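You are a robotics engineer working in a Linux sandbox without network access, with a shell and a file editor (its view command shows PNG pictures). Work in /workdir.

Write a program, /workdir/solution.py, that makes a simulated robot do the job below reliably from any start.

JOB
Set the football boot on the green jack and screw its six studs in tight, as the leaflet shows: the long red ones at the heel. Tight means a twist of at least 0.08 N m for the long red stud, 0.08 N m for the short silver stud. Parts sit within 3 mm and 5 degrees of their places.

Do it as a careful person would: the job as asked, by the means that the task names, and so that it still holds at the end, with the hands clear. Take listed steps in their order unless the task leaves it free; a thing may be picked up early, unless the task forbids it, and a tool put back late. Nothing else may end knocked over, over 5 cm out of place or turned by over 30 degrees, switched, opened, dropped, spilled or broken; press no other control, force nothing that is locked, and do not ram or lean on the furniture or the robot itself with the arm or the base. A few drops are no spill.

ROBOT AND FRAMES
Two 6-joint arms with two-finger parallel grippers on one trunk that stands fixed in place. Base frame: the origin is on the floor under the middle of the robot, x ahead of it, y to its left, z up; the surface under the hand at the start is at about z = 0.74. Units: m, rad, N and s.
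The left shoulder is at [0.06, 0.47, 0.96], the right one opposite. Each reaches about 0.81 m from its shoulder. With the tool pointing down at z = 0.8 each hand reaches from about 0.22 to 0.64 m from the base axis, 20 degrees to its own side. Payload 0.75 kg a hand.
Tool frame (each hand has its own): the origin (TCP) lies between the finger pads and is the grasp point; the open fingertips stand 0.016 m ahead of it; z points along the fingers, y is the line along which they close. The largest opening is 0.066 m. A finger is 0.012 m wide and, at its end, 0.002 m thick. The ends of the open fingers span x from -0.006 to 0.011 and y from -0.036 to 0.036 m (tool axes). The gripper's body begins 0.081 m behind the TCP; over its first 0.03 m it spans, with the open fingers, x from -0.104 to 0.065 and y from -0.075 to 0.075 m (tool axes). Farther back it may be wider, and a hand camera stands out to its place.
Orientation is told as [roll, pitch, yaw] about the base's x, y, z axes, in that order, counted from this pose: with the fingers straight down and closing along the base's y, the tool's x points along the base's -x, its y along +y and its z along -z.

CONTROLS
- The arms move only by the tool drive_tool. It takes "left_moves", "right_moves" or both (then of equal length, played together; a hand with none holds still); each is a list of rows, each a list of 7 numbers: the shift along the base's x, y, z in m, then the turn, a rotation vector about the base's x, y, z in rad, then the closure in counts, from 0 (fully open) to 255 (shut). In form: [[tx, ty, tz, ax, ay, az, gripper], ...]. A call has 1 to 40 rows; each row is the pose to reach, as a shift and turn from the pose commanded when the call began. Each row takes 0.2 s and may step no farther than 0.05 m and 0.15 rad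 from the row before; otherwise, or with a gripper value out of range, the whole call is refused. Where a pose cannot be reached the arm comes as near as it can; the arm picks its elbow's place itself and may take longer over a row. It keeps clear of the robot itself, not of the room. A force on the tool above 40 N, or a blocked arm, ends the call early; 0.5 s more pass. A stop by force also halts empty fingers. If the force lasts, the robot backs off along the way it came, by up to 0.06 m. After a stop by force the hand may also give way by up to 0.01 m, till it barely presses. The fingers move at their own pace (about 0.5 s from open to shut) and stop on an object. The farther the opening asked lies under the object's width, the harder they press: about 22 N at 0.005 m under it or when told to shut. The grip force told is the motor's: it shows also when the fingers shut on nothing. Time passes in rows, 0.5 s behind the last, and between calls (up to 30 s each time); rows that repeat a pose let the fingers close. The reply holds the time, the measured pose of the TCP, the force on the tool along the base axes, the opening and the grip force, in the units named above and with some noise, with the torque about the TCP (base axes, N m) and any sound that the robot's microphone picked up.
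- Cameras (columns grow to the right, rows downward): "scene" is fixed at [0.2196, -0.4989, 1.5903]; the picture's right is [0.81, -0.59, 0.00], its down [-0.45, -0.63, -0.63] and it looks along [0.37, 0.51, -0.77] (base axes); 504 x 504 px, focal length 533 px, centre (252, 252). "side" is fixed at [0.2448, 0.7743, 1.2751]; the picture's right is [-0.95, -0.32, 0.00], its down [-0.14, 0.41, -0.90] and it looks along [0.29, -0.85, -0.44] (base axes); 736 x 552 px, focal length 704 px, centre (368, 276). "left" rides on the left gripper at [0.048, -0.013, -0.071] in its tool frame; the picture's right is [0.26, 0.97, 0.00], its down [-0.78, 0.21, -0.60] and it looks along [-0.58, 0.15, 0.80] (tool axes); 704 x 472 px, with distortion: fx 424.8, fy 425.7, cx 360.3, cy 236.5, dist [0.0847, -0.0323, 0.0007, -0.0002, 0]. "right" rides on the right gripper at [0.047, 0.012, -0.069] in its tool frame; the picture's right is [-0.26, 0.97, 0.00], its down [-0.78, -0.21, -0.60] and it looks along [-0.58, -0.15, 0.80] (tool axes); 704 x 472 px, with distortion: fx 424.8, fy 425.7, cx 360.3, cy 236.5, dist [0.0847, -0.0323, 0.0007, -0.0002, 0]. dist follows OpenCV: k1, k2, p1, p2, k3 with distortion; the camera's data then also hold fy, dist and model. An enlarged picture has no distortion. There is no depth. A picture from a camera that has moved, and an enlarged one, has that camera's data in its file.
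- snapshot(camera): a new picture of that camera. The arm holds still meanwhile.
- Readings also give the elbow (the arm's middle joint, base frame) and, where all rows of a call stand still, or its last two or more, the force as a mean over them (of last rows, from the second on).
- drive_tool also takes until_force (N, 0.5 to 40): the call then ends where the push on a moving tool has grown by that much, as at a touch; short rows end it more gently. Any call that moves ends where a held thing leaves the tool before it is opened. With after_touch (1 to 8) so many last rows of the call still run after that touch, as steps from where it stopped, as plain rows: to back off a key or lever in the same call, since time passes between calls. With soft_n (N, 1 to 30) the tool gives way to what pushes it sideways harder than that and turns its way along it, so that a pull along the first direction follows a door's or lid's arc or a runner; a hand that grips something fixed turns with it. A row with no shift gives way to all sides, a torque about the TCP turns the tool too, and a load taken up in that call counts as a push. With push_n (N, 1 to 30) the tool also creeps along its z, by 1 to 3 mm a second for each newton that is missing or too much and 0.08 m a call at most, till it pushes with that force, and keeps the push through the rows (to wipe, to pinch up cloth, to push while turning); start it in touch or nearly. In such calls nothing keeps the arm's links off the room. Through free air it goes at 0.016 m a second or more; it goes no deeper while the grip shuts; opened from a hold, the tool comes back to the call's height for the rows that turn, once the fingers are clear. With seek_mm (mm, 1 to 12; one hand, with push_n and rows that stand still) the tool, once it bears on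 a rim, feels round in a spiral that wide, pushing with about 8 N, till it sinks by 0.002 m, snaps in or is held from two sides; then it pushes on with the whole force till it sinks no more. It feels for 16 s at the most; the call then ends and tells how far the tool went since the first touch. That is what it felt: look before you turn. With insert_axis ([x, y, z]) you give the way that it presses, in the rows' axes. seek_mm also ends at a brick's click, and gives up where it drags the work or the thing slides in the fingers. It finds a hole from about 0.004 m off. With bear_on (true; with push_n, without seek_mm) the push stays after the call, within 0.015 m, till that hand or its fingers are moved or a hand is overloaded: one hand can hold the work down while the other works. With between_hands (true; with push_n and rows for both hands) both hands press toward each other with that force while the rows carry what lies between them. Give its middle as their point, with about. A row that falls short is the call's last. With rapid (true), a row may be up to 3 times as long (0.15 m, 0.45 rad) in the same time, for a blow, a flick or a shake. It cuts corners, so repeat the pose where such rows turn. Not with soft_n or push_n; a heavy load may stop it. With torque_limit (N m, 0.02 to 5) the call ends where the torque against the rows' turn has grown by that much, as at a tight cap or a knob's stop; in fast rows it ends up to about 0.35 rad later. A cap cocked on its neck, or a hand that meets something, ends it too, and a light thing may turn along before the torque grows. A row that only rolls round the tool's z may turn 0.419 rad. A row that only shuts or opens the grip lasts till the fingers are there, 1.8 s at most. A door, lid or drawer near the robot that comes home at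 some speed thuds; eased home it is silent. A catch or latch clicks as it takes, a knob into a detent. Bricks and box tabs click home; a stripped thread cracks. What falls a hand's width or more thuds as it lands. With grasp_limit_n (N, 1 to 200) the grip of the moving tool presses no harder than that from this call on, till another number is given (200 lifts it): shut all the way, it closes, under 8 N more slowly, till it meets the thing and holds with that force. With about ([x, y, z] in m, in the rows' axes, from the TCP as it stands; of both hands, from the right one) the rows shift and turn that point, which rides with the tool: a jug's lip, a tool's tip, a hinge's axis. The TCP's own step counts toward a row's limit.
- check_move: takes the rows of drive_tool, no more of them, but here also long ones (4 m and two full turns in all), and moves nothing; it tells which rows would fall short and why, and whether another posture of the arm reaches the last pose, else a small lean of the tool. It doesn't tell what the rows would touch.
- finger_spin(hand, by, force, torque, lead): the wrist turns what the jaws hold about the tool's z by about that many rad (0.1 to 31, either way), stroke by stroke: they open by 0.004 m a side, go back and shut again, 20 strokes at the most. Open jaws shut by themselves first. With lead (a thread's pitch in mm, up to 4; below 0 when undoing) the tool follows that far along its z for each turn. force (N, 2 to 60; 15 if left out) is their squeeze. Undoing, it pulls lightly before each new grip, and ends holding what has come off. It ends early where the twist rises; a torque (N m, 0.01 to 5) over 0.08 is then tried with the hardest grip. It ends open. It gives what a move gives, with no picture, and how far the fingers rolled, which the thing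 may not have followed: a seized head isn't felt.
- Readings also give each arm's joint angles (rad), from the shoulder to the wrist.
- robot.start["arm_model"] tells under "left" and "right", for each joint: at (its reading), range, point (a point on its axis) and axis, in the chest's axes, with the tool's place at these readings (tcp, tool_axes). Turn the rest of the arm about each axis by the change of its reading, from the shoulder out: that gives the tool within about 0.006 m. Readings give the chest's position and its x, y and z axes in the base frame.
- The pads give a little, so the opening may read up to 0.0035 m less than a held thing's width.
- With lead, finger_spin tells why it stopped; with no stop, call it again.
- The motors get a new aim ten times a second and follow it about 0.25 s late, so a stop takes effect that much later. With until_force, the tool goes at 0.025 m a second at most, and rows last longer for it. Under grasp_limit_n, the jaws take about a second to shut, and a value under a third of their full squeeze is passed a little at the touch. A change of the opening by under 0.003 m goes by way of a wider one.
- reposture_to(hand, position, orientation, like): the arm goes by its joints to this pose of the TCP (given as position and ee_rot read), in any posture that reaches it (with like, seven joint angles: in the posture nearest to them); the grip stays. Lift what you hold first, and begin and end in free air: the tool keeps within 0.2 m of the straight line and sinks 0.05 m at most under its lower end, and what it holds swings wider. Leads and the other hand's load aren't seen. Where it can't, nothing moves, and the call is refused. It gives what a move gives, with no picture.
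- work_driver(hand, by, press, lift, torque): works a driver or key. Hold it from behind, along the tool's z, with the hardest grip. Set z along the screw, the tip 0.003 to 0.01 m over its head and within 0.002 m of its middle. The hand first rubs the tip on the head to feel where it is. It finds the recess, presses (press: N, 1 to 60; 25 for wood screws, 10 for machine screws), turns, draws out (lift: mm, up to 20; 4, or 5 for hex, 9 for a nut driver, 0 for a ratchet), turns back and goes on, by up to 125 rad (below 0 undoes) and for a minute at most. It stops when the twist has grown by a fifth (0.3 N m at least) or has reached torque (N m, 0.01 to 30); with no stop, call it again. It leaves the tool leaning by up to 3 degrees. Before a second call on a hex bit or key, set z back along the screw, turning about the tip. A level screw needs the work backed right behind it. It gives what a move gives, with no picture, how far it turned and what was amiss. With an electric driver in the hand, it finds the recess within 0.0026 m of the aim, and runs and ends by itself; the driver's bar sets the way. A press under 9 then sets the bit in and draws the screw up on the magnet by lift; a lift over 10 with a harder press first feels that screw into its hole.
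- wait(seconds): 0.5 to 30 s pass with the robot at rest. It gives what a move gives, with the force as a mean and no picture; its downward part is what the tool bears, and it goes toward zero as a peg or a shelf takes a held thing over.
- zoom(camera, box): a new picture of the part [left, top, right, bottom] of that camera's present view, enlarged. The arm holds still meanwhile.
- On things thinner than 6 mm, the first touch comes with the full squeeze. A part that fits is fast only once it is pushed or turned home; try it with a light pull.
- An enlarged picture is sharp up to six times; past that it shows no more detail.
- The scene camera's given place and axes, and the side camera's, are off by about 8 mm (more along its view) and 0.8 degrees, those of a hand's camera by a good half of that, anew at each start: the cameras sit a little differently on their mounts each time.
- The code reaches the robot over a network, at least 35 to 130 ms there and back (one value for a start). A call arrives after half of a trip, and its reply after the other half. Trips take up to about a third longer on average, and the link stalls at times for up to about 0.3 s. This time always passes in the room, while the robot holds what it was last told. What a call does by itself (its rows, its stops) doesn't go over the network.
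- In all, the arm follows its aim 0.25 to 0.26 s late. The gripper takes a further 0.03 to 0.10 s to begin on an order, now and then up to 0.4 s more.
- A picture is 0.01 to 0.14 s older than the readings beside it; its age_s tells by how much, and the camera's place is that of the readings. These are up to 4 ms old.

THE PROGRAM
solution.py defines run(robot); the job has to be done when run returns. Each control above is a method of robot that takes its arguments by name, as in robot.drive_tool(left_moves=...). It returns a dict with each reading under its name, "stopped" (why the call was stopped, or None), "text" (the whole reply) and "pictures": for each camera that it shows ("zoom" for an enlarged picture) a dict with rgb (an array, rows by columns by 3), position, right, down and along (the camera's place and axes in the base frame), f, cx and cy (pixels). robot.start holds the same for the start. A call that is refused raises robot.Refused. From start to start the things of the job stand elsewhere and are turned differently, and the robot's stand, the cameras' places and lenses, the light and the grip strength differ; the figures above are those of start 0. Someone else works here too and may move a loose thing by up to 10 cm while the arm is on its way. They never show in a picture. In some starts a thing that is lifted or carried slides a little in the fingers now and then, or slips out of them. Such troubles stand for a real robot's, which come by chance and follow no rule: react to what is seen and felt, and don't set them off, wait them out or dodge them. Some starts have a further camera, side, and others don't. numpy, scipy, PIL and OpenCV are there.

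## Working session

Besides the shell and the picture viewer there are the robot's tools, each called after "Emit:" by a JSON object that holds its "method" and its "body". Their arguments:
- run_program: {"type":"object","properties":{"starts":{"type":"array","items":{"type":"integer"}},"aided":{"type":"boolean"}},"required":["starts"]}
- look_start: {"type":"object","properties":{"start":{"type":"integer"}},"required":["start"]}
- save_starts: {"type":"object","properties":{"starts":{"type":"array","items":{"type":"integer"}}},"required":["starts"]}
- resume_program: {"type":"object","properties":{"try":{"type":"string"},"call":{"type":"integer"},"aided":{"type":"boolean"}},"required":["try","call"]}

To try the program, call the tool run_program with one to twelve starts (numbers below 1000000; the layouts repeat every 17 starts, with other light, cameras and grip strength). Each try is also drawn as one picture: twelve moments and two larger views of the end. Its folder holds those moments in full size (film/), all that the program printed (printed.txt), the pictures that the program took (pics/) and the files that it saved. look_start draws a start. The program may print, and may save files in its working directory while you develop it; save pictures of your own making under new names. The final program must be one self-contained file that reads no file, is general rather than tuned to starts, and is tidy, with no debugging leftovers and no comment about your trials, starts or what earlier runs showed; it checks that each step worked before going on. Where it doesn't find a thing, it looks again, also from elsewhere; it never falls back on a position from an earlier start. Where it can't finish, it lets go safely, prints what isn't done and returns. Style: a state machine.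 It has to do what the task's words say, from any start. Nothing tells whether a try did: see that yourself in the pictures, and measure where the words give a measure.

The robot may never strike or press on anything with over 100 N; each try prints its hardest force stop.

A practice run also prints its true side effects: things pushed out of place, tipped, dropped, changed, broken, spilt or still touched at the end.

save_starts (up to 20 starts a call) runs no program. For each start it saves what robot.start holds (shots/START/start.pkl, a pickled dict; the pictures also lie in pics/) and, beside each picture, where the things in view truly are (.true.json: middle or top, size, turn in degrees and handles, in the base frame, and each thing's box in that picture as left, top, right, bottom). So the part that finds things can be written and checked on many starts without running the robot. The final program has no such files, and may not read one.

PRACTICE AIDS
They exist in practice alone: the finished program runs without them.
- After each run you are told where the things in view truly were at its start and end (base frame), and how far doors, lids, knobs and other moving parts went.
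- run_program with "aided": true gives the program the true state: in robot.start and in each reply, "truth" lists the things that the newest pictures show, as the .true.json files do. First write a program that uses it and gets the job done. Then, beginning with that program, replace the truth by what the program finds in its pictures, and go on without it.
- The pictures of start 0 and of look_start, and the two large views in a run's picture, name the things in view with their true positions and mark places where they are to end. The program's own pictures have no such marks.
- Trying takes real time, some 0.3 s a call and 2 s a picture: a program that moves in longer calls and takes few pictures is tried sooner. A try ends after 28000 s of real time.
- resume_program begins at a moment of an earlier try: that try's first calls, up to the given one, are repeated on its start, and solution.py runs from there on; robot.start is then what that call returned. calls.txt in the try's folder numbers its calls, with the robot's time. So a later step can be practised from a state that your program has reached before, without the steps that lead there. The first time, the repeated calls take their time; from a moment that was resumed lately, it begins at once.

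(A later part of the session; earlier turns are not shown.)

```bash
cd /workdir && cat src/a_head.py src/b_arm.py
```

```text
"""Sets the football boot on the jack and screws its six studs in.

The jack stands beyond the reach of an upright tool, so the hands lean and turn each stud
about its own axis in strokes of a sixth of a turn. Every picture of a known part also
calibrates the arm that took it. Poses are 4 x 4 matrices; units are m, rad and N.
"""
from contextlib import suppress
from functools import partial
from itertools import product

import cv2
import numpy as np
from scipy import ndimage
from scipy.spatial.transform import Rotation

MM = 0.001
DEG = np.pi / 180
X, Y, Z = np.eye(3)
TABLE = 0.74

# Boot frame: y towards the toe, z out of the sole, z = 0 at the sockets' mouths.
SOCKETS = MM * np.array([[-20.5, -86.9, 0], [20.5, -86.9, 0], [-26.0, 26.87, 0],
                         [24.0, 26.87, 0], [-22.14, 76.33, 0], [25.86, 76.33, 0]])
SOCKET_NAMES = 'far heel', 'near heel', 'far ball', 'near ball', 'far toe', 'near toe'
FAR_HEEL, NEAR_HEEL, FAR_BALL, NEAR_BALL, FAR_TOE, NEAR_TOE = range(6)
SOCKET_BORE, SOCKET_RING, SOCKET_BOSS, BOSS_RADIUS = 2.7 * MM, 3.97 * MM, 6.5 * MM, 9.8 * MM
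SOLE_ON_BOARD = TABLE + 130 * MM
SOLE_ON_JACK = 158.8 * MM
SOLE_AREA = 0.0148
BALANCE_EDGE = MM * np.array([-32.3, -11.2, -7])
LAST_HOLE = MM * np.array([0, -82.2, -108])
BOOT_WEIGHT = 3.0
TOE_REST = MM * np.array([0, 76, -36])
ROLL_AXIS, LEVEL = np.array([0, 0.85, 0.527]), 1.6 * DEG

# Jack frame: on the table under the plate's middle, y towards the fork.
PLATE = MM * np.array([44.7, 114.7, 15.55])
PLATE_ROUNDING = 4.55 * MM
BOLTS = np.array([[sx * 32 * MM, sy * 100 * MM, PLATE[2]] for sx in (1, -1) for sy in (1, -1)])
WASHER = 8.08 * MM
PIN_TOP = MM * np.array([0, -82.2, 68.2])
PIN_RADIUS = 4.37 * MM
PIN_AIM, PIN_IN = MM * np.array([0.7, 1.4, 0]), MM * np.array([0.5, 0, -8])

# Block frame: the middle of its top, x along it. Stud frame: under the hexagon, x to a flat.
BLOCK_TOP = TABLE + 20 * MM
SEATS = MM * np.array([[x, y, 0] for x in (-50, 0, 50) for y in (-25, 25)])
FLATS = 16 * MM
HEX_HEIGHT = 8 * MM
STUD_HEIGHT = {'silver': 13 * MM, 'red': 18 * MM}
STUD_MIDDLE = 9 * MM * Z
SHANK_LENGTH = 5 * MM
SHANK_RADIUS = 2.5 * MM
STUD_TIP = -SHANK_LENGTH * Z
PITCH, THREAD_LENGTH = 0.8 * MM, 4.2 * MM

# Hand: the corners of a fingertip's inner face, the finger's edges, and the cameras' mounts.
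OPEN = 0.066
TIP_NEAR, TIP_FAR = MM * np.array([8.3, 0, 16.9]), MM * np.array([-1.6, 0, 16.9])
TIP = (TIP_NEAR + TIP_FAR) / 2
TIP_THICKNESS = 2.15 * MM
OUTER_EDGE, INNER_EDGE = np.array([0.207, 0.417, -1]), np.array([-0.345, 0.092, -1])
MOUNTS = {'left': [0.04823, -0.01276, -0.07021, -0.54403, -0.41814, 1.26401],
          'right': [0.04786, 0.01282, -0.07003, -0.44838, -0.5819, 1.75895]}
ARM_LENGTH, HAND_LENGTH, ELBOW_KINK = 0.606, 0.2, 0.197
EASY_REACH, FULL_REACH = 0.578, 0.597
SHOULDER_LIFTS = 14.2
LEAN, FULL_LEAN = 42 * DEG, 62 * DEG
STROKE, SHORT_STROKE = 60 * DEG, 46 * DEG
ROUND_STUD, CLEAR_OF_STUD = 26 * MM, 34 * MM
BOOT_GAPS, STUD_GAPS = (52 * MM, 65 * MM), (13.8 * MM, 16.5 * MM)

# Covariance of the pose of a part that may have been pushed about on the table.
MOVED = np.diag([0.01, 0.01, 0, 0, 0, 0.1]) ** 2


class Setback(Exception):
    """A step did not work."""


# ---------------------------------------------------------------- geometry

def unit(v):
    return v / np.maximum(np.linalg.norm(v, axis=-1, keepdims=True), 1e-12)


def pose(place=(0, 0, 0), axes=None):
    result = np.eye(4)
    result[:3, 3] = place
    if axes is not None:
        result[:3, :3] = axes
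    return result


def turn(vector):
    return cv2.Rodrigues(np.asarray(vector, float))[0]


def from_vector(v):
    return pose(v[:3], turn(v[3:]))


def to_vector(frame):
    return np.r_[frame[:3, 3], Rotation.from_matrix(frame[:3, :3]).as_rotvec()]


def inverse(frame):
    return pose(-frame[:3, 3] @ frame[:3, :3], frame[:3, :3].T)


def carry(frame, points):
    return np.asarray(points) @ frame[:3, :3].T + frame[:3, 3]


def apart(frame, other, points):
    """The farthest that any of a part's points lies from itself in two poses."""
    return np.linalg.norm(carry(frame, points) - carry(other, points), axis=-1).max()


def heading_of(v):
    return np.arctan2(v[1], v[0])


def wrapped(angle, period=2 * np.pi):
    return (angle + period / 2) % period - period / 2


def tilt_of(frame):
    return np.arccos(np.clip(frame[2, 2], -1, 1))


def leaning(heading, lean):
    """Axes of a tool whose fingers point down and, by the lean, towards the heading."""
    return turn(heading * Z) @ turn(-lean * Y) @ np.diag([-1.0, 1.0, -1.0])


def tool_at(place, axes, point=TIP):
    """Pose of the tool that has one of its points at the given place."""
    return pose(place - axes @ point, axes)


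def about(point, vector):
    """A turn about a point."""
    return tool_at(point, turn(vector), point)


def finger_backs(gap):
    """Points on the outer faces of the fingers."""
    lengths = np.linspace(0, 0.098, 12)[:, None]
    front = TIP_NEAR + (gap / 2 + TIP_THICKNESS) * Y + lengths * OUTER_EDGE
    back = np.c_[(TIP_FAR + lengths * INNER_EDGE)[:, 0], front[:, 1:]]
    return (np.linspace(front, back, 5)[..., None, :] * [[1, 1, 1], [1, -1, 1]]).reshape(-1, 3)


def eased(count):
    return (1 - np.cos(np.pi * np.arange(1, count + 1) / count)) / 2


def between(start, goal, speed, point):
    """Poses, a row apart, that take a point of the tool straight from the start to the goal."""
    start = start @ pose(point)
    step = to_vector(inverse(start) @ goal @ pose(point))
    seconds = max(np.linalg.norm(step[:3]), 0.2 * np.linalg.norm(step[3:])) / speed
    return [start @ from_vector(step * share) @ pose(-point) for share in (0, *eased(int(seconds / 0.2) + 2))]


# ---------------------------------------------------------------- arms

class Link:
    """The robot and its latest readings."""

    def __init__(self, robot):
        self.robot = robot
        self.reading = robot.start

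    def call(self, control, **arguments):
        try:
            reply = getattr(self.robot, control)(**arguments)
        except self.robot.Refused as refusal:
            raise Setback(f'{control} was refused: {refusal}')
        if 'left_position' in reply:
            self.reading = reply
        return reply


class Arm:
    """Kinematics, calibration and friction-compensated motion of one arm."""

    JOINTS = [0, 1, 3, 4, 5, 6]
    # Spread of the calibration: joint offsets, the base's pose and the camera's mount.
    SPREAD = np.r_[0.02, 0.01, 0.01, 0.04, 0.04, 0.04, [0.006] * 3, 0.003, 0.003, 0.001,
                   0.003, 0.003, 0.007, [0.006] * 3]
    STIFFNESS = np.array([120.0, 125.0, 125.0, 42.0, 80.0, 30.0])
    DEAD_BAND = np.array([2.8, 3.0, 7.5, 3.5, 4.5, 4.5]) / 1000
    DEAD_BAND_PER_LOAD = np.array([0, 1.0, 0, 0, 0, 0]) / 1000
    SAG_PER_LOAD = np.array([0, 1.75, 1.6, 7.8, 5.0, 0]) / 1000
    LEAST_TRAVEL = np.array([0.3, 1.5, 1.0, 1.0, 1.0, 1.0]) / 1000
    UNSTEADINESS = np.array([0.3, 0.8, 0.5, 0.5, 0.4, 0.3]) * MM
    LEARNING = np.array([0.12, 0.2, 0.12, 0.06, 0.06, 0.06])
    TRIM_RANGE = np.array([3, 12, 14, 6, 6, 6]) / 1000
    BAND_RANGE = np.array([1.5, 8, 4, 2, 2, 2]) / 1000

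    def __init__(self, link, side):
        self.link, self.side = link, side
        model = link.reading['arm_model'][side]
        chest = pose(link.reading['chest position'], np.array(link.reading['chest axes']).T)
        self.zero = np.array(model['at'])[self.JOINTS]
        self.limits = np.array(model['range'])[self.JOINTS]
        self.points = carry(chest, model['point'])[self.JOINTS]
        self.axes = unit(np.array(model['axis'])[self.JOINTS] @ chest[:3, :3].T)
        tool_axes = Rotation.from_matrix(np.array(model['tool_axes']).T).as_matrix()
        self.rest = chest @ pose(model['tcp'], tool_axes)
        self.shoulder = self.points[1]
        self.outward = np.sign(self.shoulder[1])
        self.lens = Lens(link.reading['pictures'][side])
        self.calibration = np.zeros(18)
        self.reading_offset = np.zeros(3)
        self.commanded = self.read_pose()
        self.adrift = True
        self.opening = OPEN
        self.load = 0.0
        self.point = TIP
        self.usable = np.ones(6)
        self.allowance = np.zeros(3)
        self.trim, self.extra_band = np.zeros((2, 6))

    def read(self, name):
        return np.array(self.link.reading[f'{self.side}_{name}'])

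    def read_pose(self):
        axes = Rotation.from_euler('xyz', self.read('ee_rot')).as_matrix() @ leaning(0, 0)
        return pose(self.read('position'), axes)

    def chain(self, joints):
        """The tool's pose, and a point and the axis of each joint, as the motors have it."""
        frame, points, axes = np.eye(4), [], []
        for point, axis, angle in zip(self.points, self.axes, joints - self.zero):
            points.append(carry(frame, point))
            axes.append(frame[:3, :3] @ axis)
            rotation = turn(axis * angle)
            frame = frame @ pose(point - rotation @ point, rotation)
        return frame @ self.rest, np.array(points), np.array(axes)

    def unchain(self, goal, joints):
        """The joint angles at which the chain ends at the goal; None out of reach."""
        joints = np.array(joints, float)
        for _ in range(40):
            frame, points, axes = self.chain(joints)
            miss = np.r_[goal[:3, 3] - frame[:3, 3], to_vector(goal @ inverse(frame))[3:]]
            if np.abs(miss).max() < 2e-6:
                return joints
            slope = np.vstack([np.cross(axes, frame[:3, 3] - points).T, axes.T])
            step = np.linalg.solve(slope.T @ slope + 1e-7 * np.eye(6), slope.T @ miss)
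            joints += step * min(1.0, 0.4 / np.abs(step).max())
        return None

    def joints(self, read_pose=None):
        """The motors' angles, refined by the finer reading of the tool's pose."""
        coarse = self.read('joint angles')[self.JOINTS]
        if read_pose is None:
            read_pose = pose(self.reading_offset) @ self.read_pose()
        fine = self.unchain(read_pose, coarse)
        return coarse if fine is None else fine

    def base(self):
        return pose(self.shoulder) @ from_vector(self.calibration[6:12]) @ pose(-self.shoulder)

    def mount(self):
        return from_vector(MOUNTS[self.side]) @ from_vector(self.calibration[12:])

    def tool(self, joints=None):
        """Where the tool truly is."""
        joints = self.joints() if joints is None else joints
        return self.base() @ self.chain(joints + self.calibration[:6])[0]

    def stretch(self, goal):
        """How far the wrist is from the shoulder with the tool at the goal."""
        return np.linalg.norm(carry(inverse(self.base()) @ goal, -HAND_LENGTH * Z) - self.shoulder)

    def posture(self, goal):
        """Rough joint angles for a pose, with the elbow up and the wrist bent forwards."""
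        wrist = carry(goal, -HAND_LENGTH * Z) - self.shoulder
        fold = np.arccos(min(np.linalg.norm(wrist) / ARM_LENGTH, 1))
        rise = np.arcsin(unit(wrist)[2])
        joints = np.array([heading_of(wrist) * self.axes[0, 2], np.pi / 2 - rise - fold - ELBOW_KINK,
                           2 * fold + ELBOW_KINK, 0, 0, 0])
        frame, _, axes = self.chain(joints)
        forearm = np.array([np.cross(axes[4], axes[3]), axes[4], axes[3]])
        joints[3:] = Rotation.from_matrix(forearm @ goal[:3, :3] @ frame[:3, :3].T @ forearm.T).as_euler('ZYZ')
        joints[5] *= np.sign(axes[3] @ axes[5])
        return joints

    def solve(self, goal, near=None):
        """The motors' angles that truly bring the tool to the goal; None if there are none."""
        if self.stretch(goal) > FULL_REACH:
            return None
        goal = inverse(self.base()) @ goal
        joints = self.unchain(goal, self.posture(goal) if near is None else near + self.calibration[:6])
        if joints is None:
            return None
        joints -= self.calibration[:6]
        free = np.all((joints > self.limits[:, 0] + 0.06) & (joints < self.limits[:, 1] - 0.11))
        return joints if free and joints[4] > 0.12 else None

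    def bearing(self, place):
        return heading_of(place - self.shoulder)

    def torques(self, joints, push=0.0):
        """What each joint bears of the arm's own weight, and of its load and a downward push."""
        frame, points, axes = self.chain(joints)
        weights = ((2, 11.8, (points[1] + points[2]) / 2), (3, 9.8, (points[2] + points[4]) / 2),
                   (4, 3.9, points[4]), (6, 9.8, carry(frame, [-0.008, 0, -0.11])))
        own = np.zeros(6)
        for count, weight, centre in weights:
            own[:count] -= weight * np.cross(axes[:count], centre - points[:count])[:, 2]
        return own, (push - self.load) * np.cross(axes, carry(frame, TIP) - points)[:, 2]

    def strain(self, joints, weight):
        """What the shoulder bears with a further weight in the hand."""
        return sum(self.torques(joints, -weight))[1]

    def aim(self, joints, sense, push=0.0):
        """The command that brings the joints here, each moving in the given sense."""
        own, outer = self.torques(joints, push)
        band = self.DEAD_BAND + self.DEAD_BAND_PER_LOAD * (np.abs(own) + self.load) + self.extra_band
        return self.chain(joints + sense * band - self.SAG_PER_LOAD * own - outer / self.STIFFNESS + self.trim)[0]

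    def send(self, commands, **options):
        """Plays commanded poses, one a row, splitting steps that are too long."""
        frames, before = [], self.commanded
        for command in commands:
            step = to_vector(inverse(before) @ command)
            parts = int(max(np.linalg.norm(step[:3]) / 0.045, np.linalg.norm(step[3:]) / 0.13)) + 1
            frames += [before @ from_vector(step * (k + 1) / parts) for k in range(parts)]
            before = command
        closure = float(np.clip(255 * (1 - self.opening / OPEN), 0, 255))
        while frames:
            batch, frames = frames[:40], frames[40:]
            rows = [[*(frame[:3, 3] - self.commanded[:3, 3]).tolist(),
                     *to_vector(frame @ inverse(self.commanded))[3:].tolist(), closure]
                    for frame in batch]
            reply = self.link.call('drive_tool', **{f'{self.side}_moves': rows}, **options)
            if reply['stopped']:
                self.commanded, self.adrift = self.read_pose(), True
                raise Setback(reply['stopped'].split(';')[0])
            self.commanded = batch[-1]

    def lead(self, path, push=0.0):
        """The commands that take the joints along a path, each led by its dead band."""
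        path = np.array(path)
        path = np.where(np.ptp(path, axis=0) > self.LEAST_TRAVEL, path, path[0])
        sense, commands = np.zeros(6), []
        for before, joints in zip(path, path[1:]):
            sense = np.clip(sense + (joints - before) / 0.0003, -1, 1)
            commands.append(self.aim(joints, sense, push))
        return commands + commands[-1:] * 2, sense

    def follow(self, path, push=0.0, free=True):
        """Moves through joint angles; long moves in free air teach the dead bands."""
        start = self.joints()
        commands, sense = self.lead([start, *path], push)
        self.send(commands)
        if free:
            taught = (np.abs(sense) == 1) & (sense * (path[-1] - start) > 0.03)
            short = np.clip(path[-1] - self.joints(), -0.008, 0.008) * taught * self.LEARNING
            self.trim = np.clip(self.trim + short, -self.TRIM_RANGE, self.TRIM_RANGE)
            self.extra_band = np.clip(self.extra_band + sense * short, -self.BAND_RANGE, self.BAND_RANGE)

    def plan(self, goals):
        """The joint angles for each of a run of poses."""
        path = [self.joints()]
        for goal in goals:
            path.append(self.solve(goal, path[-1]))
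            if path[-1] is None:
                raise Setback(f'the {self.side} hand cannot reach {goal[:3, 3].round(3)}')
        return path[1:]

    def trace(self, goals, **options):
        """Moves the tool through poses, one a row."""
        self.follow(self.plan(goals), **options)

    def line(self, goal, speed=0.08, **options):
        """Moves the fingertips straight to the goal."""
        self.trace(between(self.tool(), goal, speed, TIP)[1:], **options)

    def swing(self, goal, speed=0.6):
        """Moves to the goal by the joints, never sinking under the lower of the two ends."""
        start, end = self.joints(), self.solve(goal)
        if end is None:
            raise Setback(f'the {self.side} hand cannot reach {goal[:3, 3].round(3)}')
        travel = np.abs((end - start) * [1.5, 1.5, 1.2, 0.7, 0.7, 0.7]).max()
        heights = self.tool(start)[2, 3], goal[2, 3]
        path = []
        for share in eased(int(travel / speed / 0.2) + 3):
            joints = start + share * (end - start)
            place = self.tool(joints)[:3, 3]
            dip = max(0.0, np.interp(share, (0, 1), heights) - place[2])
            joints[1] -= dip / np.linalg.norm((place - self.shoulder)[:2])
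            path.append(joints)
        self.follow(path)

    def miss(self, goal):
        return carry(goal, self.point) - carry(self.tool(), self.point)

    def steps(self, goal):
        """For each choice of joints, their change towards a near goal and the squared miss that it leaves."""
        frame, points, axes = self.chain(self.joints() + self.calibration[:6])
        slope = np.vstack([np.cross(axes, carry(frame, self.point) - points).T, 0.04 * axes.T])
        miss = np.r_[self.miss(goal), 0.04 * to_vector(goal @ inverse(self.tool()))[3:]]
        for used in np.array(list(product((1, 0), repeat=6))) * self.usable:
            if used.any():
                step = np.linalg.lstsq(slope * used, miss, rcond=1e-6)[0] * used
                yield step, np.sum((slope @ step - miss) ** 2)

    def nudge(self, goal):
        """Moves towards a near goal by the fewest joints that will do."""
        start = self.joints()
        step, _ = min(self.steps(goal), key=lambda each: each[1] + np.sum(self.UNSTEADINESS[each[0] != 0] ** 2))
        miss = self.miss(goal)  # dbg
        self.follow([start + share * step for share in eased(int(np.abs(step).max() / 0.01) + 2)])
        note('nudge', miss * 1000, 'step', step * 1000, 'short', (start + step - self.joints()) * 1000)  # dbg

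    def settle(self, goal, across=0.7 * MM, height=MM, tries=8):
        """Nudges until the fingertips rest at the goal; tells whether they do."""
        for left in range(tries, -1, -1):
            miss = self.miss(goal)
            if np.linalg.norm(miss[:2]) < across and abs(miss[2]) < height:
                return True
            if left:
                self.nudge(goal)
        return False

    def glide(self, goals):
        """Moves through poses, allowing for what the arm has lately fallen short."""
        self.send(self.lead(self.plan([pose(self.allowance) @ goal for goal in goals]))[0])

    def allow_for(self, miss):
        self.allowance = self.allowance + miss
        if np.linalg.norm(self.allowance) > 9 * MM:
            self.allowance = np.zeros(3)
            raise Setback(f'something is in the way of the {self.side} hand')

    def arrive(self, goal, rise=6 * MM):
        """Comes down to a near goal with a run-up that stretches the arm, so that no big joint sticks."""
        place, wrist = carry(goal, [self.point, -HAND_LENGTH * Z])
        lever = np.cross(wrist - place, unit(self.shoulder - wrist))
        bend = 5 * MM * lever / (lever @ lever)
        way_in = [pose(share * rise * Z) @ about(place, share * bend) @ goal for share in (1, *(1 - eased(8)))]
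        self.glide(between(pose(-self.allowance) @ self.tool(), way_in[0], 0.03, self.point) + way_in[1:])

    def home_in(self, goal, across, height, tries=6):
        """Arrives again and again, learning the allowance, until the tool rests at the goal."""
        for attempt in range(tries):
            self.arrive(goal)
            miss = self.miss(goal)
            self.allow_for(miss * (0.5 if attempt else 0.8))
            note('arrived', miss * 1000, 'allowance', self.allowance * 1000)  # dbg
            if np.linalg.norm(miss[:2]) < across and abs(miss[2]) < height:
                return True
        return False

    def gap(self):
        return float(self.read('finger_gap'))

    def holds(self, gaps):
        return not self.opening and gaps[0] < self.gap() < gaps[1]

    def grip(self, opening, squeeze=200):
        self.opening = opening
        self.send([self.commanded] * 2, grasp_limit_n=squeeze)
        return self.gap()

    def reposture(self, goal):
        """Goes to a pose by the robot's own means, after which the commanded pose is known exactly."""
        angles = Rotation.from_matrix(goal[:3, :3] @ leaning(0, 0)).as_euler('xyz')
        self.link.call('reposture_to', hand=self.side, position=goal[:3, 3].tolist(), orientation=angles.tolist())
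        self.commanded, self.adrift = goal, False

    def snapshot(self):
        view = View(self.link.call('snapshot', camera=self.side)['pictures'][self.side], self)
        offset = self.chain(view.joints)[0][:3, 3] - self.read('position')
        self.reading_offset = (self.reading_offset + offset) / 2
        return view

    def close_up(self, place, half_height=19 * MM):
        seen = carry(inverse(self.tool() @ self.mount()), place)
        half = np.minimum(half_height * self.lens.focal[1] / seen[2] / self.lens.size[1], 0.5) * self.lens.size
        middle = np.clip(self.lens.pixels(seen), half, self.lens.size - half)
        box = [int(edge) for edge in (*(middle - half), *(middle + half))]
        return CloseUp(View(self.link.call('zoom', camera=self.side, box=box)['pictures']['zoom'], self))
```

```bash
cd /workdir && cat src/c_see.py
```

```text
# ---------------------------------------------------------------- pictures

class Lens:
    """Maps between points in a camera's frame and its pixels."""

    def __init__(self, picture):
        self.size = np.array(picture['rgb'].shape[1::-1])
        self.focal = np.array([picture['f'], picture.get('fy', picture['f'])])
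        self.centre = np.array([picture['cx'], picture['cy']])
        self.distortion = np.array(picture.get('dist', np.zeros(5)), float)

    def bend(self, flat):
        k1, k2, p1, p2, k3 = self.distortion
        x, y = flat[..., 0], flat[..., 1]
        r = np.minimum(x * x + y * y, 1.5)
        radial = 1 + r * (k1 + r * (k2 + r * k3))
        return np.stack([x * radial + 2 * p1 * x * y + p2 * (r + 2 * x * x),
                         y * radial + 2 * p2 * x * y + p1 * (r + 2 * y * y)], -1)

    def pixels(self, points):
        flat = points[..., :2] / np.maximum(points[..., 2:], 0.005)
        return self.centre + self.focal * self.bend(np.clip(flat, -5, 5))

    def rays(self, pixels):
        bent = (np.asarray(pixels, float) - self.centre) / self.focal
        flat = bent.copy()
        for _ in range(6):
            flat += bent - self.bend(flat)
        return np.concatenate([flat, np.ones_like(flat[..., :1])], -1)

    def clear_of_fingers(self, mount, gap, margin):
        """Mask of the pixels that the fingers do not hide."""
        hidden = np.zeros(self.size[::-1], np.uint8)
        for side in (1, -1):
            outer = TIP_NEAR + TIP_THICKNESS * Y
            corners = np.array([outer + 0.02 * OUTER_EDGE, outer, TIP_NEAR, TIP_FAR,
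                                TIP_FAR + 0.02 * INNER_EDGE, TIP_NEAR + 0.02 * INNER_EDGE * [-0.6, 1, 1]])
            spots = self.pixels(carry(inverse(mount), (corners + gap / 2 * Y) * [1, side, 1]))
            for end, tip in ((0, 1), (4, 3), (5, 2)):
                spots[end] += 1200 * unit(spots[end] - spots[tip])
            cv2.fillConvexPoly(hidden, cv2.convexHull(spots.astype(np.int32)), 1)
        hidden[[0, -1]] = hidden[:, [0, -1]] = 1
        return cv2.distanceTransform(1 - hidden, cv2.DIST_L2, 3) > margin


def sample(image, pixels, order=1):
    """The image's values at pixel coordinates, which count from the picture's corner."""
    return ndimage.map_coordinates(image, [pixels[..., 1] - 0.5, pixels[..., 0] - 0.5],
                                   order=order, mode='nearest')


class View:
    """A picture, and the pose of the camera that took it."""

    def __init__(self, picture, arm=None):
        self.lens, self.arm = Lens(picture), arm
        self.rgb = cv2.GaussianBlur(picture['rgb'].astype(np.float32), (0, 0), 0.8)
        self.red, self.green, self.blue = np.moveaxis(self.rgb, -1, 0)
        axes = np.array([picture['right'], picture['down'], picture['along']]).T
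        self.told = pose(picture['position'], Rotation.from_matrix(axes).as_matrix())
        self.clear = np.ones(self.red.shape, bool)
        if arm:
            self.joints = arm.joints(self.told @ inverse(from_vector(MOUNTS[arm.side])))
            self.gap = float(arm.read('finger_gap'))
            self.clear = self.lens.clear_of_fingers(arm.mount(), self.gap, self.lens.focal[0] / 140)

    def camera(self):
        return self.arm.tool(self.joints) @ self.arm.mount() if self.arm else self.told

    def pixels(self, points):
        return self.lens.pixels(carry(inverse(self.camera()), points))

    def on_plane(self, pixels, frame):
        """Where pixels lie on the frame's xy plane, and the area that each covers there."""
        camera = inverse(frame) @ self.camera()
        rays = self.lens.rays(pixels) @ camera[:3, :3].T
        drop = np.maximum(-rays[..., 2], 0.02)
        depth = camera[2, 3] / drop
        return camera[:3, 3] + depth[..., None] * rays, depth ** 2 / drop / self.lens.focal.prod()

    def shows(self, pixels):
        return sample(self.clear, pixels, 0)

    def cyan(self):
        return (self.blue - self.red > 0.25 * self.blue + 5) & (self.green - self.red > 25) \
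            & (self.blue > 0.92 * self.green)

    def dark_green(self):
        return (self.green > 1.15 * self.red + 3) & (self.green > 1.03 * self.blue)

    def scarlet(self):
        return (self.red > 2.3 * self.green + 10) & (self.red > 2.0 * self.blue)

    def warmth(self):
        return np.log((self.red + 4) / (self.blue + 4))


def blobs(mask, least=1):
    """The connected parts of a mask, each as the pixels of its points."""
    labels, _ = ndimage.label(mask)
    parts = []
    for label, box in enumerate(ndimage.find_objects(labels), 1):
        rows, columns = np.nonzero(labels[box] == label)
        if len(rows) >= least:
            parts.append(np.c_[columns + box[1].start, rows + box[0].start] + 0.5)
    return parts


def largest_patch(view, mask, height):
    """Area, and level pose along its length, of the largest patch of a mask within the arms' range."""
    best = 0.0, None
    for part in blobs(ndimage.binary_opening(mask, iterations=2), 60):
        points, areas = view.on_plane(part, pose(height * Z))
        middle = np.average(points, axis=0, weights=areas)
        spread, axes = np.linalg.eigh(np.cov(points[:, :2].T, aweights=areas))
        if 0.25 < middle[0] < 0.72 and abs(middle[1]) < 0.6 and spread[1] < 0.1 ** 2 and areas.sum() > best[0]:
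            best = areas.sum(), pose(middle + height * Z, turn((heading_of(axes[:, 1]) - np.pi / 2) * Z))
    return best


def match_pattern(model, seen, tolerance):
    """Lays a flat pattern over seen points; gives the shift and turn and the pairs of indices."""
    model, seen = model[:, 0] + 1j * model[:, 1], seen[:, 0] + 1j * seen[:, 1]
    guesses = [(1, 0)] + [(1, s - m) for m in model for s in seen]
    for a, b in zip(*np.triu_indices(len(model), 1)):
        span = model[b] - model[a]
        alike = np.abs(np.abs(seen[:, None] - seen) - abs(span)) < 2 * tolerance
        for c, d in zip(*np.nonzero(alike)):
            spin = np.exp(1j * np.angle((seen[d] - seen[c]) / span))
            guesses.append((spin, (seen[c] + seen[d] - spin * (model[a] + model[b])) / 2))
    best = -np.inf, np.eye(4), []
    for spin, shift in guesses if len(seen) else []:
        laid = spin * model + shift
        distance = np.abs(laid[:, None] - seen)
        near = distance.min(1) < tolerance
        moved = min(np.abs(laid - model).mean() / 0.06, 1)
        score = np.sum(1 - 0.3 * distance.min(1)[near] / tolerance) - 0.6 * moved
        if score > best[0]:
            best = (score, pose([shift.real, shift.imag, 0], turn(np.angle(spin) * Z)),
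                    [(k, distance[k].argmin()) for k in np.flatnonzero(near)])
    return best[1:]


class Marks:
    """Points of a part, each seen on a line in the picture: through a pixel, across a normal."""

    def __init__(self, points, pixels, normals, noise):
        self.points, self.pixels, self.weights = points, pixels, normals / noise

    @classmethod
    def spots(cls, points, pixels, noise):
        return cls(np.repeat(points, 2, 0), np.repeat(pixels, 2, 0),
                   np.tile(np.eye(2), (len(points), 1)), noise)

    def misfit(self, lens, frame):
        return ((lens.pixels(carry(frame, self.points)) - self.pixels) * self.weights).sum(1)

    def linearised(self, lens, frame, slack):
        """Misfit and its slope by the part's pose, with stray marks weighted down."""
        misfit = self.misfit(lens, frame)
        slope = np.array([self.misfit(lens, frame @ from_vector(1e-6 * e)) - misfit for e in np.eye(6)]).T / 1e-6
        weight = 1 / np.sqrt(1 + (misfit / slack) ** 2)
        return misfit * weight, slope * weight[:, None]

    def fit(self, lens, frame, expected, spread, slack=2.0):
        """The part's pose in the camera that fits the marks and, loosely, the expected pose."""
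        firmness = np.linalg.inv(spread)
        for loosened in (30, 10, 3, 1, 1, 1):
            misfit, slope = self.linearised(lens, frame, slack * loosened)
            pull = firmness @ to_vector(inverse(expected) @ frame)
            frame = frame @ from_vector(-np.linalg.solve(slope.T @ slope + firmness, slope.T @ misfit + pull))
        return frame


def edge_normals(lens, frame, outline):
    """Pixels of an outline (points, tangents, outward directions) and its outward normals there."""
    points, tangents, outwards = outline
    pixels = lens.pixels(carry(frame, points))
    along = unit(lens.pixels(carry(frame, points + 1e-4 * tangents)) - pixels)
    normals = along[:, ::-1] * [1, -1]
    outward = lens.pixels(carry(frame, points + 1e-4 * outwards)) - pixels
    return pixels, normals * np.sign((outward * normals).sum(1))[:, None]


def edge_marks(image, clear, lens, frame, outline, reach, contrast, noise):
    """Finds where the image falls most steeply across an outline, within so many pixels."""
    pixels, normals = edge_normals(lens, frame, outline)
    steps = np.arange(-reach, reach + 0.1, 0.2)
    profiles = sample(image, pixels[:, None] + steps[:, None] * normals[:, None])
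    fall = -5 * ndimage.gaussian_filter1d(profiles, 4, axis=1, order=1, mode='nearest')
    found = pixels + steps[fall.argmax(1), None] * normals
    good = (fall.max(1) > contrast) & sample(clear, found, 0)
    return Marks(outline[0][good], found[good], normals[good], noise)


def slide_onto(mask, lens, frame, outline, reach):
    """Shifts a part across the view to where its outline best rims the mask."""
    pixels, normals = edge_normals(lens, frame, outline)
    steps = np.arange(-reach, reach + 1, 3.0)
    shifts = np.stack(np.meshgrid(steps, steps), -1).reshape(-1, 1, 2)
    soft = cv2.GaussianBlur(mask.astype(np.float32), (0, 0), 3)
    score = (sample(soft, pixels + shifts - 5 * normals) - sample(soft, pixels + shifts + 5 * normals)).sum(1)
    depth = carry(frame, outline[0])[:, 2].mean()
    return pose([*(shifts[score.argmax(), 0] / lens.focal * depth), 0]) @ frame


def finger_outline(gap):
    rows = []
    for side in ([1, 1, 1], [1, -1, 1]):
        for start, along, outward, lengths in (
                (TIP_NEAR + TIP_THICKNESS * Y, OUTER_EDGE, Y, np.linspace(2, 22, 10)),
                (TIP_NEAR, -X, Z, np.linspace(2.5, 7.5, 4)),
                (TIP_FAR, INNER_EDGE, -Y, np.linspace(2, 22, 10))):
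            rows += [np.array([start + s * MM * along + gap / 2 * Y, along, outward]) * side for s in lengths]
    return np.moveaxis(rows, 1, 0)


def plate_outline(eye):
    """The rim of the jack's plate, seen from the eye."""
    rows, radius = [], PLATE_ROUNDING
    for outward, count in ((X, 14), (-X, 14), (Y, 7), (-Y, 7)):
        along = np.cross(Z, outward)
        core = outward * (PLATE - radius)
        core = core + Z * (radius if (eye - core) @ outward > radius else PLATE[2] - radius)
        normal = unit(np.cross(along, eye - core))
        normal *= np.sign(normal @ outward)
        half = np.abs(along) @ PLATE - 8 * MM
        rows += [(core + radius * normal + s * along, along, normal) for s in np.linspace(-half, half, count)]
    return np.moveaxis(rows, 1, 0)


def jack_outline(eye):
    """Where the jack's green ends, seen from the eye: at the plate's rim, the washers and the pin."""
    rows = []
    for bolt in BOLTS:
        for angle in np.arange(12) * 30 * DEG:
            spoke = turn(angle * Z)[:, 0]
            facing = spoke @ unit(eye - bolt)
            if facing > -0.35:
                rows.append((bolt + WASHER * spoke + MM * Z * (facing < 0), np.cross(Z, spoke), -spoke))
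    across = unit(np.cross(Z, eye - PIN_TOP))
    if unit(eye - PIN_TOP)[2] < 0.93:
        rows += [(PIN_TOP + side * PIN_RADIUS * across - depth * MM * Z, Z, -side * across)
                 for side in (1, -1) for depth in (4, 7, 10, 13)]
    up = unit(np.cross(eye - PIN_TOP, across))
    crown = PIN_TOP + np.cross(Z, across) * (PIN_RADIUS - 2 * MM) + 2 * MM * (up - Z)
    rows += [(crown + s * MM * across, across, -up) for s in (-0.5, 0, 0.5)]
    return np.hstack([plate_outline(eye), np.moveaxis(rows, 1, 0)])


def ring(radius, height, count=24, phase=0.0):
    angles = phase + 2 * np.pi * np.arange(count) / count
    return np.c_[radius * np.cos(angles), radius * np.sin(angles), np.full(count, height)]


def hexagon(height):
    return ring(FLATS / np.sqrt(3), height, 6, 30 * DEG)


def hull_centre(pixels):
    moments = cv2.moments(cv2.convexHull(pixels.astype(np.float32)))
    return np.array([moments['m10'], moments['m01']]) / max(moments['m00'], 1e-9)


def socket_spots(view, sole):
    """Middles of the brass-ringed holes in the cyan sole, which lies near the given pose."""
    blue, blueness = cv2.GaussianBlur(view.blue, (0, 0), 1), view.blue - view.red
    near_cyan = ndimage.maximum_filter(np.where(view.cyan(), blue, 0), 41)
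    pits = np.argwhere((blue == ndimage.minimum_filter(blue, 7)) & (blue < 0.75 * near_cyan) & view.clear)
    steps = np.linspace(-1, 1, 41) * SOCKET_BOSS
    disc = np.array([[x, y, 0] for x in steps for y in steps if np.hypot(x, y) <= SOCKET_BOSS])
    frame, places = inverse(view.camera()) @ sole, []
    for place in view.on_plane(pits[:, ::-1] + 0.5, sole)[0]:
        for share in (0.3, 0.6, 0.8, 0.9, 0.9):
            rim = view.lens.pixels(carry(frame, place + ring(SOCKET_BOSS, 0)))
            level = np.percentile(sample(blueness, rim), 70)
            if level < 30 or np.mean(sample(blueness, rim) > 0.4 * level) < share:
                break
            patch = sample(blueness, view.lens.pixels(carry(frame, place + disc)))
            weight = np.clip((0.8 - patch / level) / 0.6, 0, 1) + 1e-6
            place = place + np.average(disc, axis=0, weights=weight)
        else:
            size = weight.mean() * (SOCKET_BOSS / SOCKET_RING) ** 2
            if 0.55 < size < 2.05 and view.shows(rim).all() and all(np.linalg.norm(place - p) > 0.01 for p in places):
                places.append(place)
    return view.lens.pixels(carry(frame, np.reshape(places, (-1, 3))))


def stud_spots(view, plane):
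    """Middles and colours of the stud-sized red and silver patches on wood just under a plane."""
    height = (inverse(plane) @ view.camera())[2, 3]
    window = int(28 * MM * view.lens.focal[0] / max(height, 0.1)) | 1
    warmth = np.where(view.clear & ~view.scarlet(), view.warmth(), 0)
    wood = ndimage.grey_closing(ndimage.grey_opening(warmth, window // 5 | 1), window)
    spots, colours = [], []
    for colour, mask in (('red', view.scarlet()), ('silver', (warmth < wood - 0.22) & ~view.scarlet())):
        for part in blobs(ndimage.binary_fill_holes(ndimage.binary_closing(mask, iterations=2)), 20):
            hull = cv2.convexHull(part.astype(np.float32))
            spot = hull_centre(part)
            place = carry(plane, view.on_plane(spot, plane)[0])
            depth = carry(inverse(view.camera()), place)[2]
            width, length = np.sort(cv2.minAreaRect(hull)[1]) * depth / view.lens.focal[0]
            alone = all(np.linalg.norm(spot - other) > window / 4 for other in spots)
            if 9 * MM < width and 13 * MM < length < 30 * MM and view.shows(part).all() and alone \
                    and np.median(sample(wood, part)) > 0.3:
                spots.append(spot)
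                colours.append(colour)
    return np.reshape(spots, (-1, 2)), colours


def dome(colour):
    top = STUD_HEIGHT[colour]
    return np.vstack([ring(7.7 * MM, HEX_HEIGHT, 36), ring(5.7 * MM, top - MM, 36), ring(4.4 * MM, top, 36)])


def coloured_part(colour):
    """Corners of the part of a stud that shows its colour; silver flats mirror what is round them."""
    flats = [hexagon(0)] if colour == 'red' else []
    return np.vstack([hexagon(HEX_HEIGHT), dome(colour), *flats])


class CloseUp:
    """The edges in an enlarged picture, on which the edges of parts can be laid."""

    def __init__(self, view):
        self.view, self.camera = view, view.camera()
        self.offset = np.zeros(2)
        shade = np.sqrt(cv2.GaussianBlur(view.rgb, (0, 0), 1.0) + 8)
        slope = (cv2.Sobel(shade, cv2.CV_32F, 1, 0) + 1j * cv2.Sobel(shade, cv2.CV_32F, 0, 1)) / 8
        power = (np.abs(slope) ** 2).sum(2)
        # Each pixel's edge as a complex number: twice its angle, and a size that levels off at 1.
        field = -(slope ** 2).sum(2) / (ndimage.maximum_filter(power, 5) + 6 * np.median(power) + 0.002)
        self.field = ndimage.gaussian_filter(field, 1.5)

    def pixels(self, points):
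        return self.view.lens.pixels(carry(inverse(self.camera), points)) + self.offset

    def slope(self, point):
        """Pixels per metre that the point moves along each axis."""
        return (self.pixels(point + MM * np.eye(3)) - self.pixels(point)).T / MM

    def lay(self, edges_of, frame, reach):
        """How well a part's edges fit near the given pose, and the shift in pixels that this takes."""
        ends = self.pixels(carry(frame, edges_of(carry(inverse(frame), self.camera[:3, 3]))))
        along = (ends[:, 1] - ends[:, 0]) @ [1, 1j]
        margin = int(reach * np.linalg.norm(self.slope(frame[:3, 3])[0]))
        padded = np.pad(self.field, margin)
        score = np.zeros((2 * margin + 1,) * 2)
        for (column, row), way in zip(ends.mean(1).astype(int), along.conj() ** 2 / np.abs(along)):
            if 0 <= row < self.field.shape[0] and 0 <= column < self.field.shape[1]:
                score += (way * padded[row:row + len(score), column:column + len(score)]).real
        best = np.unravel_index(score.argmax(), score.shape)
        return score.max() / np.abs(along).sum(), np.array(best[::-1]) - margin


def arc(points, keep=True):
    """The edges of a closed line that are to be kept."""
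    return np.stack([points, np.roll(points, -1, 0)], 1)[keep & np.ones(len(points), bool)]


def stretch_of(start, end, count=10):
    return arc(np.linspace(start, end, count + 1))[:-1]


def near_arc(radius, eye, reach):
    return arc(ring(radius, 0, 48), ring(1, 0, 48) @ unit(eye * [1, 1, 0]) > -reach)


def boss_edges(eye):
    """The edges of the boss round a socket that show from the eye under a stud that is down."""
    across = BOSS_RADIUS * unit(np.cross(Z, eye))
    return np.vstack([near_arc(BOSS_RADIUS, eye, 0.1), *(stretch_of(0 * Z, -4 * MM * Z) + [[[across]], [[-across]]])])


def socket_edges(eye):
    """The edges of a socket that show from the eye under a stud that is not yet screwed in."""
    return np.vstack([near_arc(SOCKET_BORE, eye, 0.3), near_arc(SOCKET_RING, eye, 0.3), boss_edges(eye)[::2]])


def stud_edges(eye):
    """The edges of a stud's hexagon, and of its shank, that face the eye."""
    corners, toward, edges = hexagon(0), unit(eye * [1, 1, 0]), []
    facing = (corners + np.roll(corners, -1, 0)) @ toward > 0.15 * FLATS
    for k, corner in enumerate(corners):
        if facing[k]:
            edges += [stretch_of(corner, corners[(k + 1) % 6]) + height * Z for height in (0, HEX_HEIGHT)]
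        if facing[k] or facing[k - 1]:
            edges.append(stretch_of(corner, corner + HEX_HEIGHT * Z))
    hidden = FLATS / 2 * eye[2] / (eye @ toward)
    if hidden < 0.7 * SHANK_LENGTH:
        edges += [stretch_of(-hidden * Z, -0.8 * SHANK_LENGTH * Z) + side * SHANK_RADIUS * np.cross(Z, toward)
                  for side in (1, -1)]
    return np.vstack(edges)


def whole_stud_edges(colour, eye):
    """The edges of a stud that stands free: those of its hexagon and the outline of its dome."""
    points, across = dome(colour), unit(np.cross(Z, eye))
    rays = (eye - points) @ np.array([across, np.cross(unit(eye), across), unit(eye)]).T
    hull = cv2.convexHull((rays[:, :2] / rays[:, 2:]).astype(np.float32), returnPoints=False).ravel()
    return np.vstack([stud_edges(eye)] + [stretch_of(start, end, int(np.linalg.norm(end - start) / MM) + 1)
                                          for start, end in arc(points[hull]) if max(start[2], end[2]) > HEX_HEIGHT])


# The search for a held stud: about which axis, by how many degrees, and how many mm far.
HELD_STUD_TURNS = ((X, range(-12, 13, 4), 5), (Y, range(-4, 5, 2), 1.5),
                   (Z, range(-6, 7, 3), 1.5), (X, range(-2, 3), 1))


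def stud_at_socket(close_ups, socket, stud, edges_of=socket_edges, turns=HELD_STUD_TURNS):
    """A stud's pose, measured from the socket that shows beside it; None if either does not show."""
    for close_up in close_ups:
        score, close_up.offset = close_up.lay(edges_of, socket, 9 * MM)
        note('socket %.2f' % score, close_up.offset / np.linalg.norm(close_up.slope(socket[:3, 3])[0]) * 1000)  # dbg
        if score < 0.2:
            return None
    for axis, angles, reach in turns:
        poses = [stud @ pose(axes=turn(angle * DEG * axis)) for angle in angles]
        fits = [[close_up.lay(stud_edges, frame, reach * MM) for close_up in close_ups] for frame in poses]
        best = np.argmax([sum(score for score, _ in fit) - 0.001 * abs(angle) for fit, angle in zip(fits, angles)])
        scores, shifts = zip(*fits[best])
        slopes = [close_up.slope(stud[:3, 3]) for close_up in close_ups] + [100 * np.eye(3)[:2]]
        shifts = [*shifts, 100 * (socket - stud)[:2, 3]]
        stud = pose(np.linalg.lstsq(np.vstack(slopes), np.hstack(shifts), rcond=None)[0]) @ poses[best]
    note('stud', np.array(scores), np.hstack(shifts))  # dbg
    return stud if min(scores) > 0.14 and np.mean(scores) > 0.18 else None


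def stud_in_socket(close_up, socket, height):
    """The pose of a stud that stands at most about so high in a socket, turned any way; None if none shows."""
    guess = socket @ pose(np.clip(height, 0, SHANK_LENGTH / 2) * Z)
    stud = stud_at_socket([close_up], socket, guess, boss_edges, ((Z, range(-30, 30, 6), 4), (Z, (-3, 0, 3), 1)))
    return stud if stud is not None and np.linalg.norm((stud - socket)[:2, 3]) < MM else None


def rolled(boot, roll):
    """The boot's pose when it has rolled, within the jack's play, about the line from the pin to the fork."""
    return boot @ about(LAST_HOLE, roll * ROLL_AXIS)


def boot_roll(close_up, boot, heights):
    """How far the boot, with studs standing so high in some sockets, has rolled; None if it does not show."""
    def sole_edges(eye):
        bare, stud = arc(ring(SOCKET_RING, 0, 24)), near_arc(1.05 * FLATS / 2, eye, 0.3)
        return np.vstack([np.vstack([boss_edges(eye - place), stud + heights[k] * Z if k in heights else bare]) + place
                          for k, place in enumerate(SOCKETS)])

    score, roll = max((close_up.lay(sole_edges, rolled(boot, roll), 2 * MM)[0], roll)
                      for roll in np.linspace(-8, 8, 33) * DEG)
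    note('roll %.1f score %.2f' % (roll / DEG, score), (100 * np.array([close_up.lay(sole_edges, rolled(boot, r * DEG), 2 * MM)[0] for r in range(-7, 8)])).astype(int))  # dbg
    return roll if score > 0.2 else None


# ---------------------------------------------------------------- survey

class Survey:
    """Finds the arms' calibrations and the parts' poses that best fit all sightings so far."""

    JITTER = np.r_[[0.15 * MM] * 3, [0.0006] * 3]

    def __init__(self, arms):
        self.arms = arms
        self.guesses = []
        self.sightings = []
        self.spread = np.concatenate([Arm.SPREAD for _ in arms])
        self.values = np.zeros(len(self.spread))
        self.adjust(1)

    def add_part(self, guess, height=0.006, tilt=0.002):
        """Takes in a part that rests near the guessed pose; gives its number."""
        self.guesses.append(guess)
        self.spread = np.r_[self.spread, 0.03, 0.03, height, tilt, tilt, 0.2]
        self.values = np.r_[self.values, np.zeros(6)]
        self.adjust(1)
        return len(self.guesses) - 1

    def columns(self, part):
        start = 18 * len(self.arms) + 6 * part
        return slice(start, start + 6)

    def where(self, part):
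        return self.guesses[part] @ from_vector(self.values[self.columns(part)])

    def relative(self, arm, joints, part):
        """A part's pose in an arm's camera and its slope by all values; no part means the fingers."""
        frame, points, axes = arm.chain(joints + arm.calibration[:6])
        base = arm.base()
        camera = base @ frame @ arm.mount()
        body = base @ frame if part is None else self.where(part)

        def turns(points, axes):
            return -np.vstack([(np.cross(axes, body[:3, 3] - points) @ body[:3, :3]).T, (axes @ body[:3, :3]).T])

        def shifts(axes):
            return -np.vstack([(axes @ body[:3, :3]).T, np.zeros((3, 3))])

        slope = np.zeros((6, len(self.values)))
        own = slope[:, 18 * self.arms.index(arm):]
        own[:, 12:18] = np.hstack([shifts(camera[:3, :3].T), turns(camera[:3, 3], camera[:3, :3].T)])
        if part is not None:
            own[:, :12] = np.hstack([turns(carry(base, points), axes @ base[:3, :3].T),
                                     shifts(np.eye(3)), turns(arm.shoulder, np.eye(3))])
            slope[:, self.columns(part)] = np.eye(6)
        return inverse(camera) @ body, slope

    def jitter(self, frame):
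        """Covariance of a part's pose in a camera that comes from the camera's unsteadiness."""
        axes = frame[:3, :3].T
        lever = np.block([[axes, axes @ np.cross(np.eye(3), frame[:3, 3]).T], [np.zeros((3, 3)), axes]])
        return lever * self.JITTER ** 2 @ lever.T

    def expect(self, view, part):
        """The pose that a part should have in a view, and its covariance."""
        frame, slope = self.relative(view.arm, view.joints, part)
        return frame, slope @ self.covariance @ slope.T + self.jitter(frame)

    def weigh(self, view, frame, marks):
        """Boils marks down to six weighted equations for the part's pose near the given one."""
        misfit, slope = marks.linearised(view.lens, frame, 2.0)
        basis, slope = np.linalg.qr(slope)
        scale = np.linalg.inv(np.linalg.cholesky(np.eye(len(slope)) + slope @ self.jitter(frame) @ slope.T))
        return scale @ basis.T @ misfit, scale @ slope

    def surprise(self, view, part, frame, marks):
        """By how many standard deviations a sighting disagrees with the earlier ones."""
        expected, spread = self.expect(view, part)
        misfit, weight = self.weigh(view, frame, marks)
        misfit = misfit + weight @ to_vector(inverse(frame) @ expected)
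        return np.sqrt(misfit @ np.linalg.solve(np.eye(len(misfit)) + weight @ spread @ weight.T, misfit))

    def add_sighting(self, view, part, frame, marks):
        self.sightings.append((view.arm, view.joints, part, frame, *self.weigh(view, frame, marks)))
        self.adjust(2)

    def adjust(self, rounds):
        for _ in range(rounds):
            firmness, pull = np.diag(self.spread ** -2.0), self.values / self.spread ** 2
            for arm, joints, part, frame, misfit, weight in self.sightings:
                expected, slope = self.relative(arm, joints, part)
                slope = weight @ slope
                firmness += slope.T @ slope
                pull += slope.T @ (misfit + weight @ to_vector(inverse(frame) @ expected))
            self.covariance = np.linalg.inv(firmness)
            self.values = self.values - self.covariance @ pull
            for number, arm in enumerate(self.arms):
                arm.calibration = self.values[18 * number:18 * number + 18]
```

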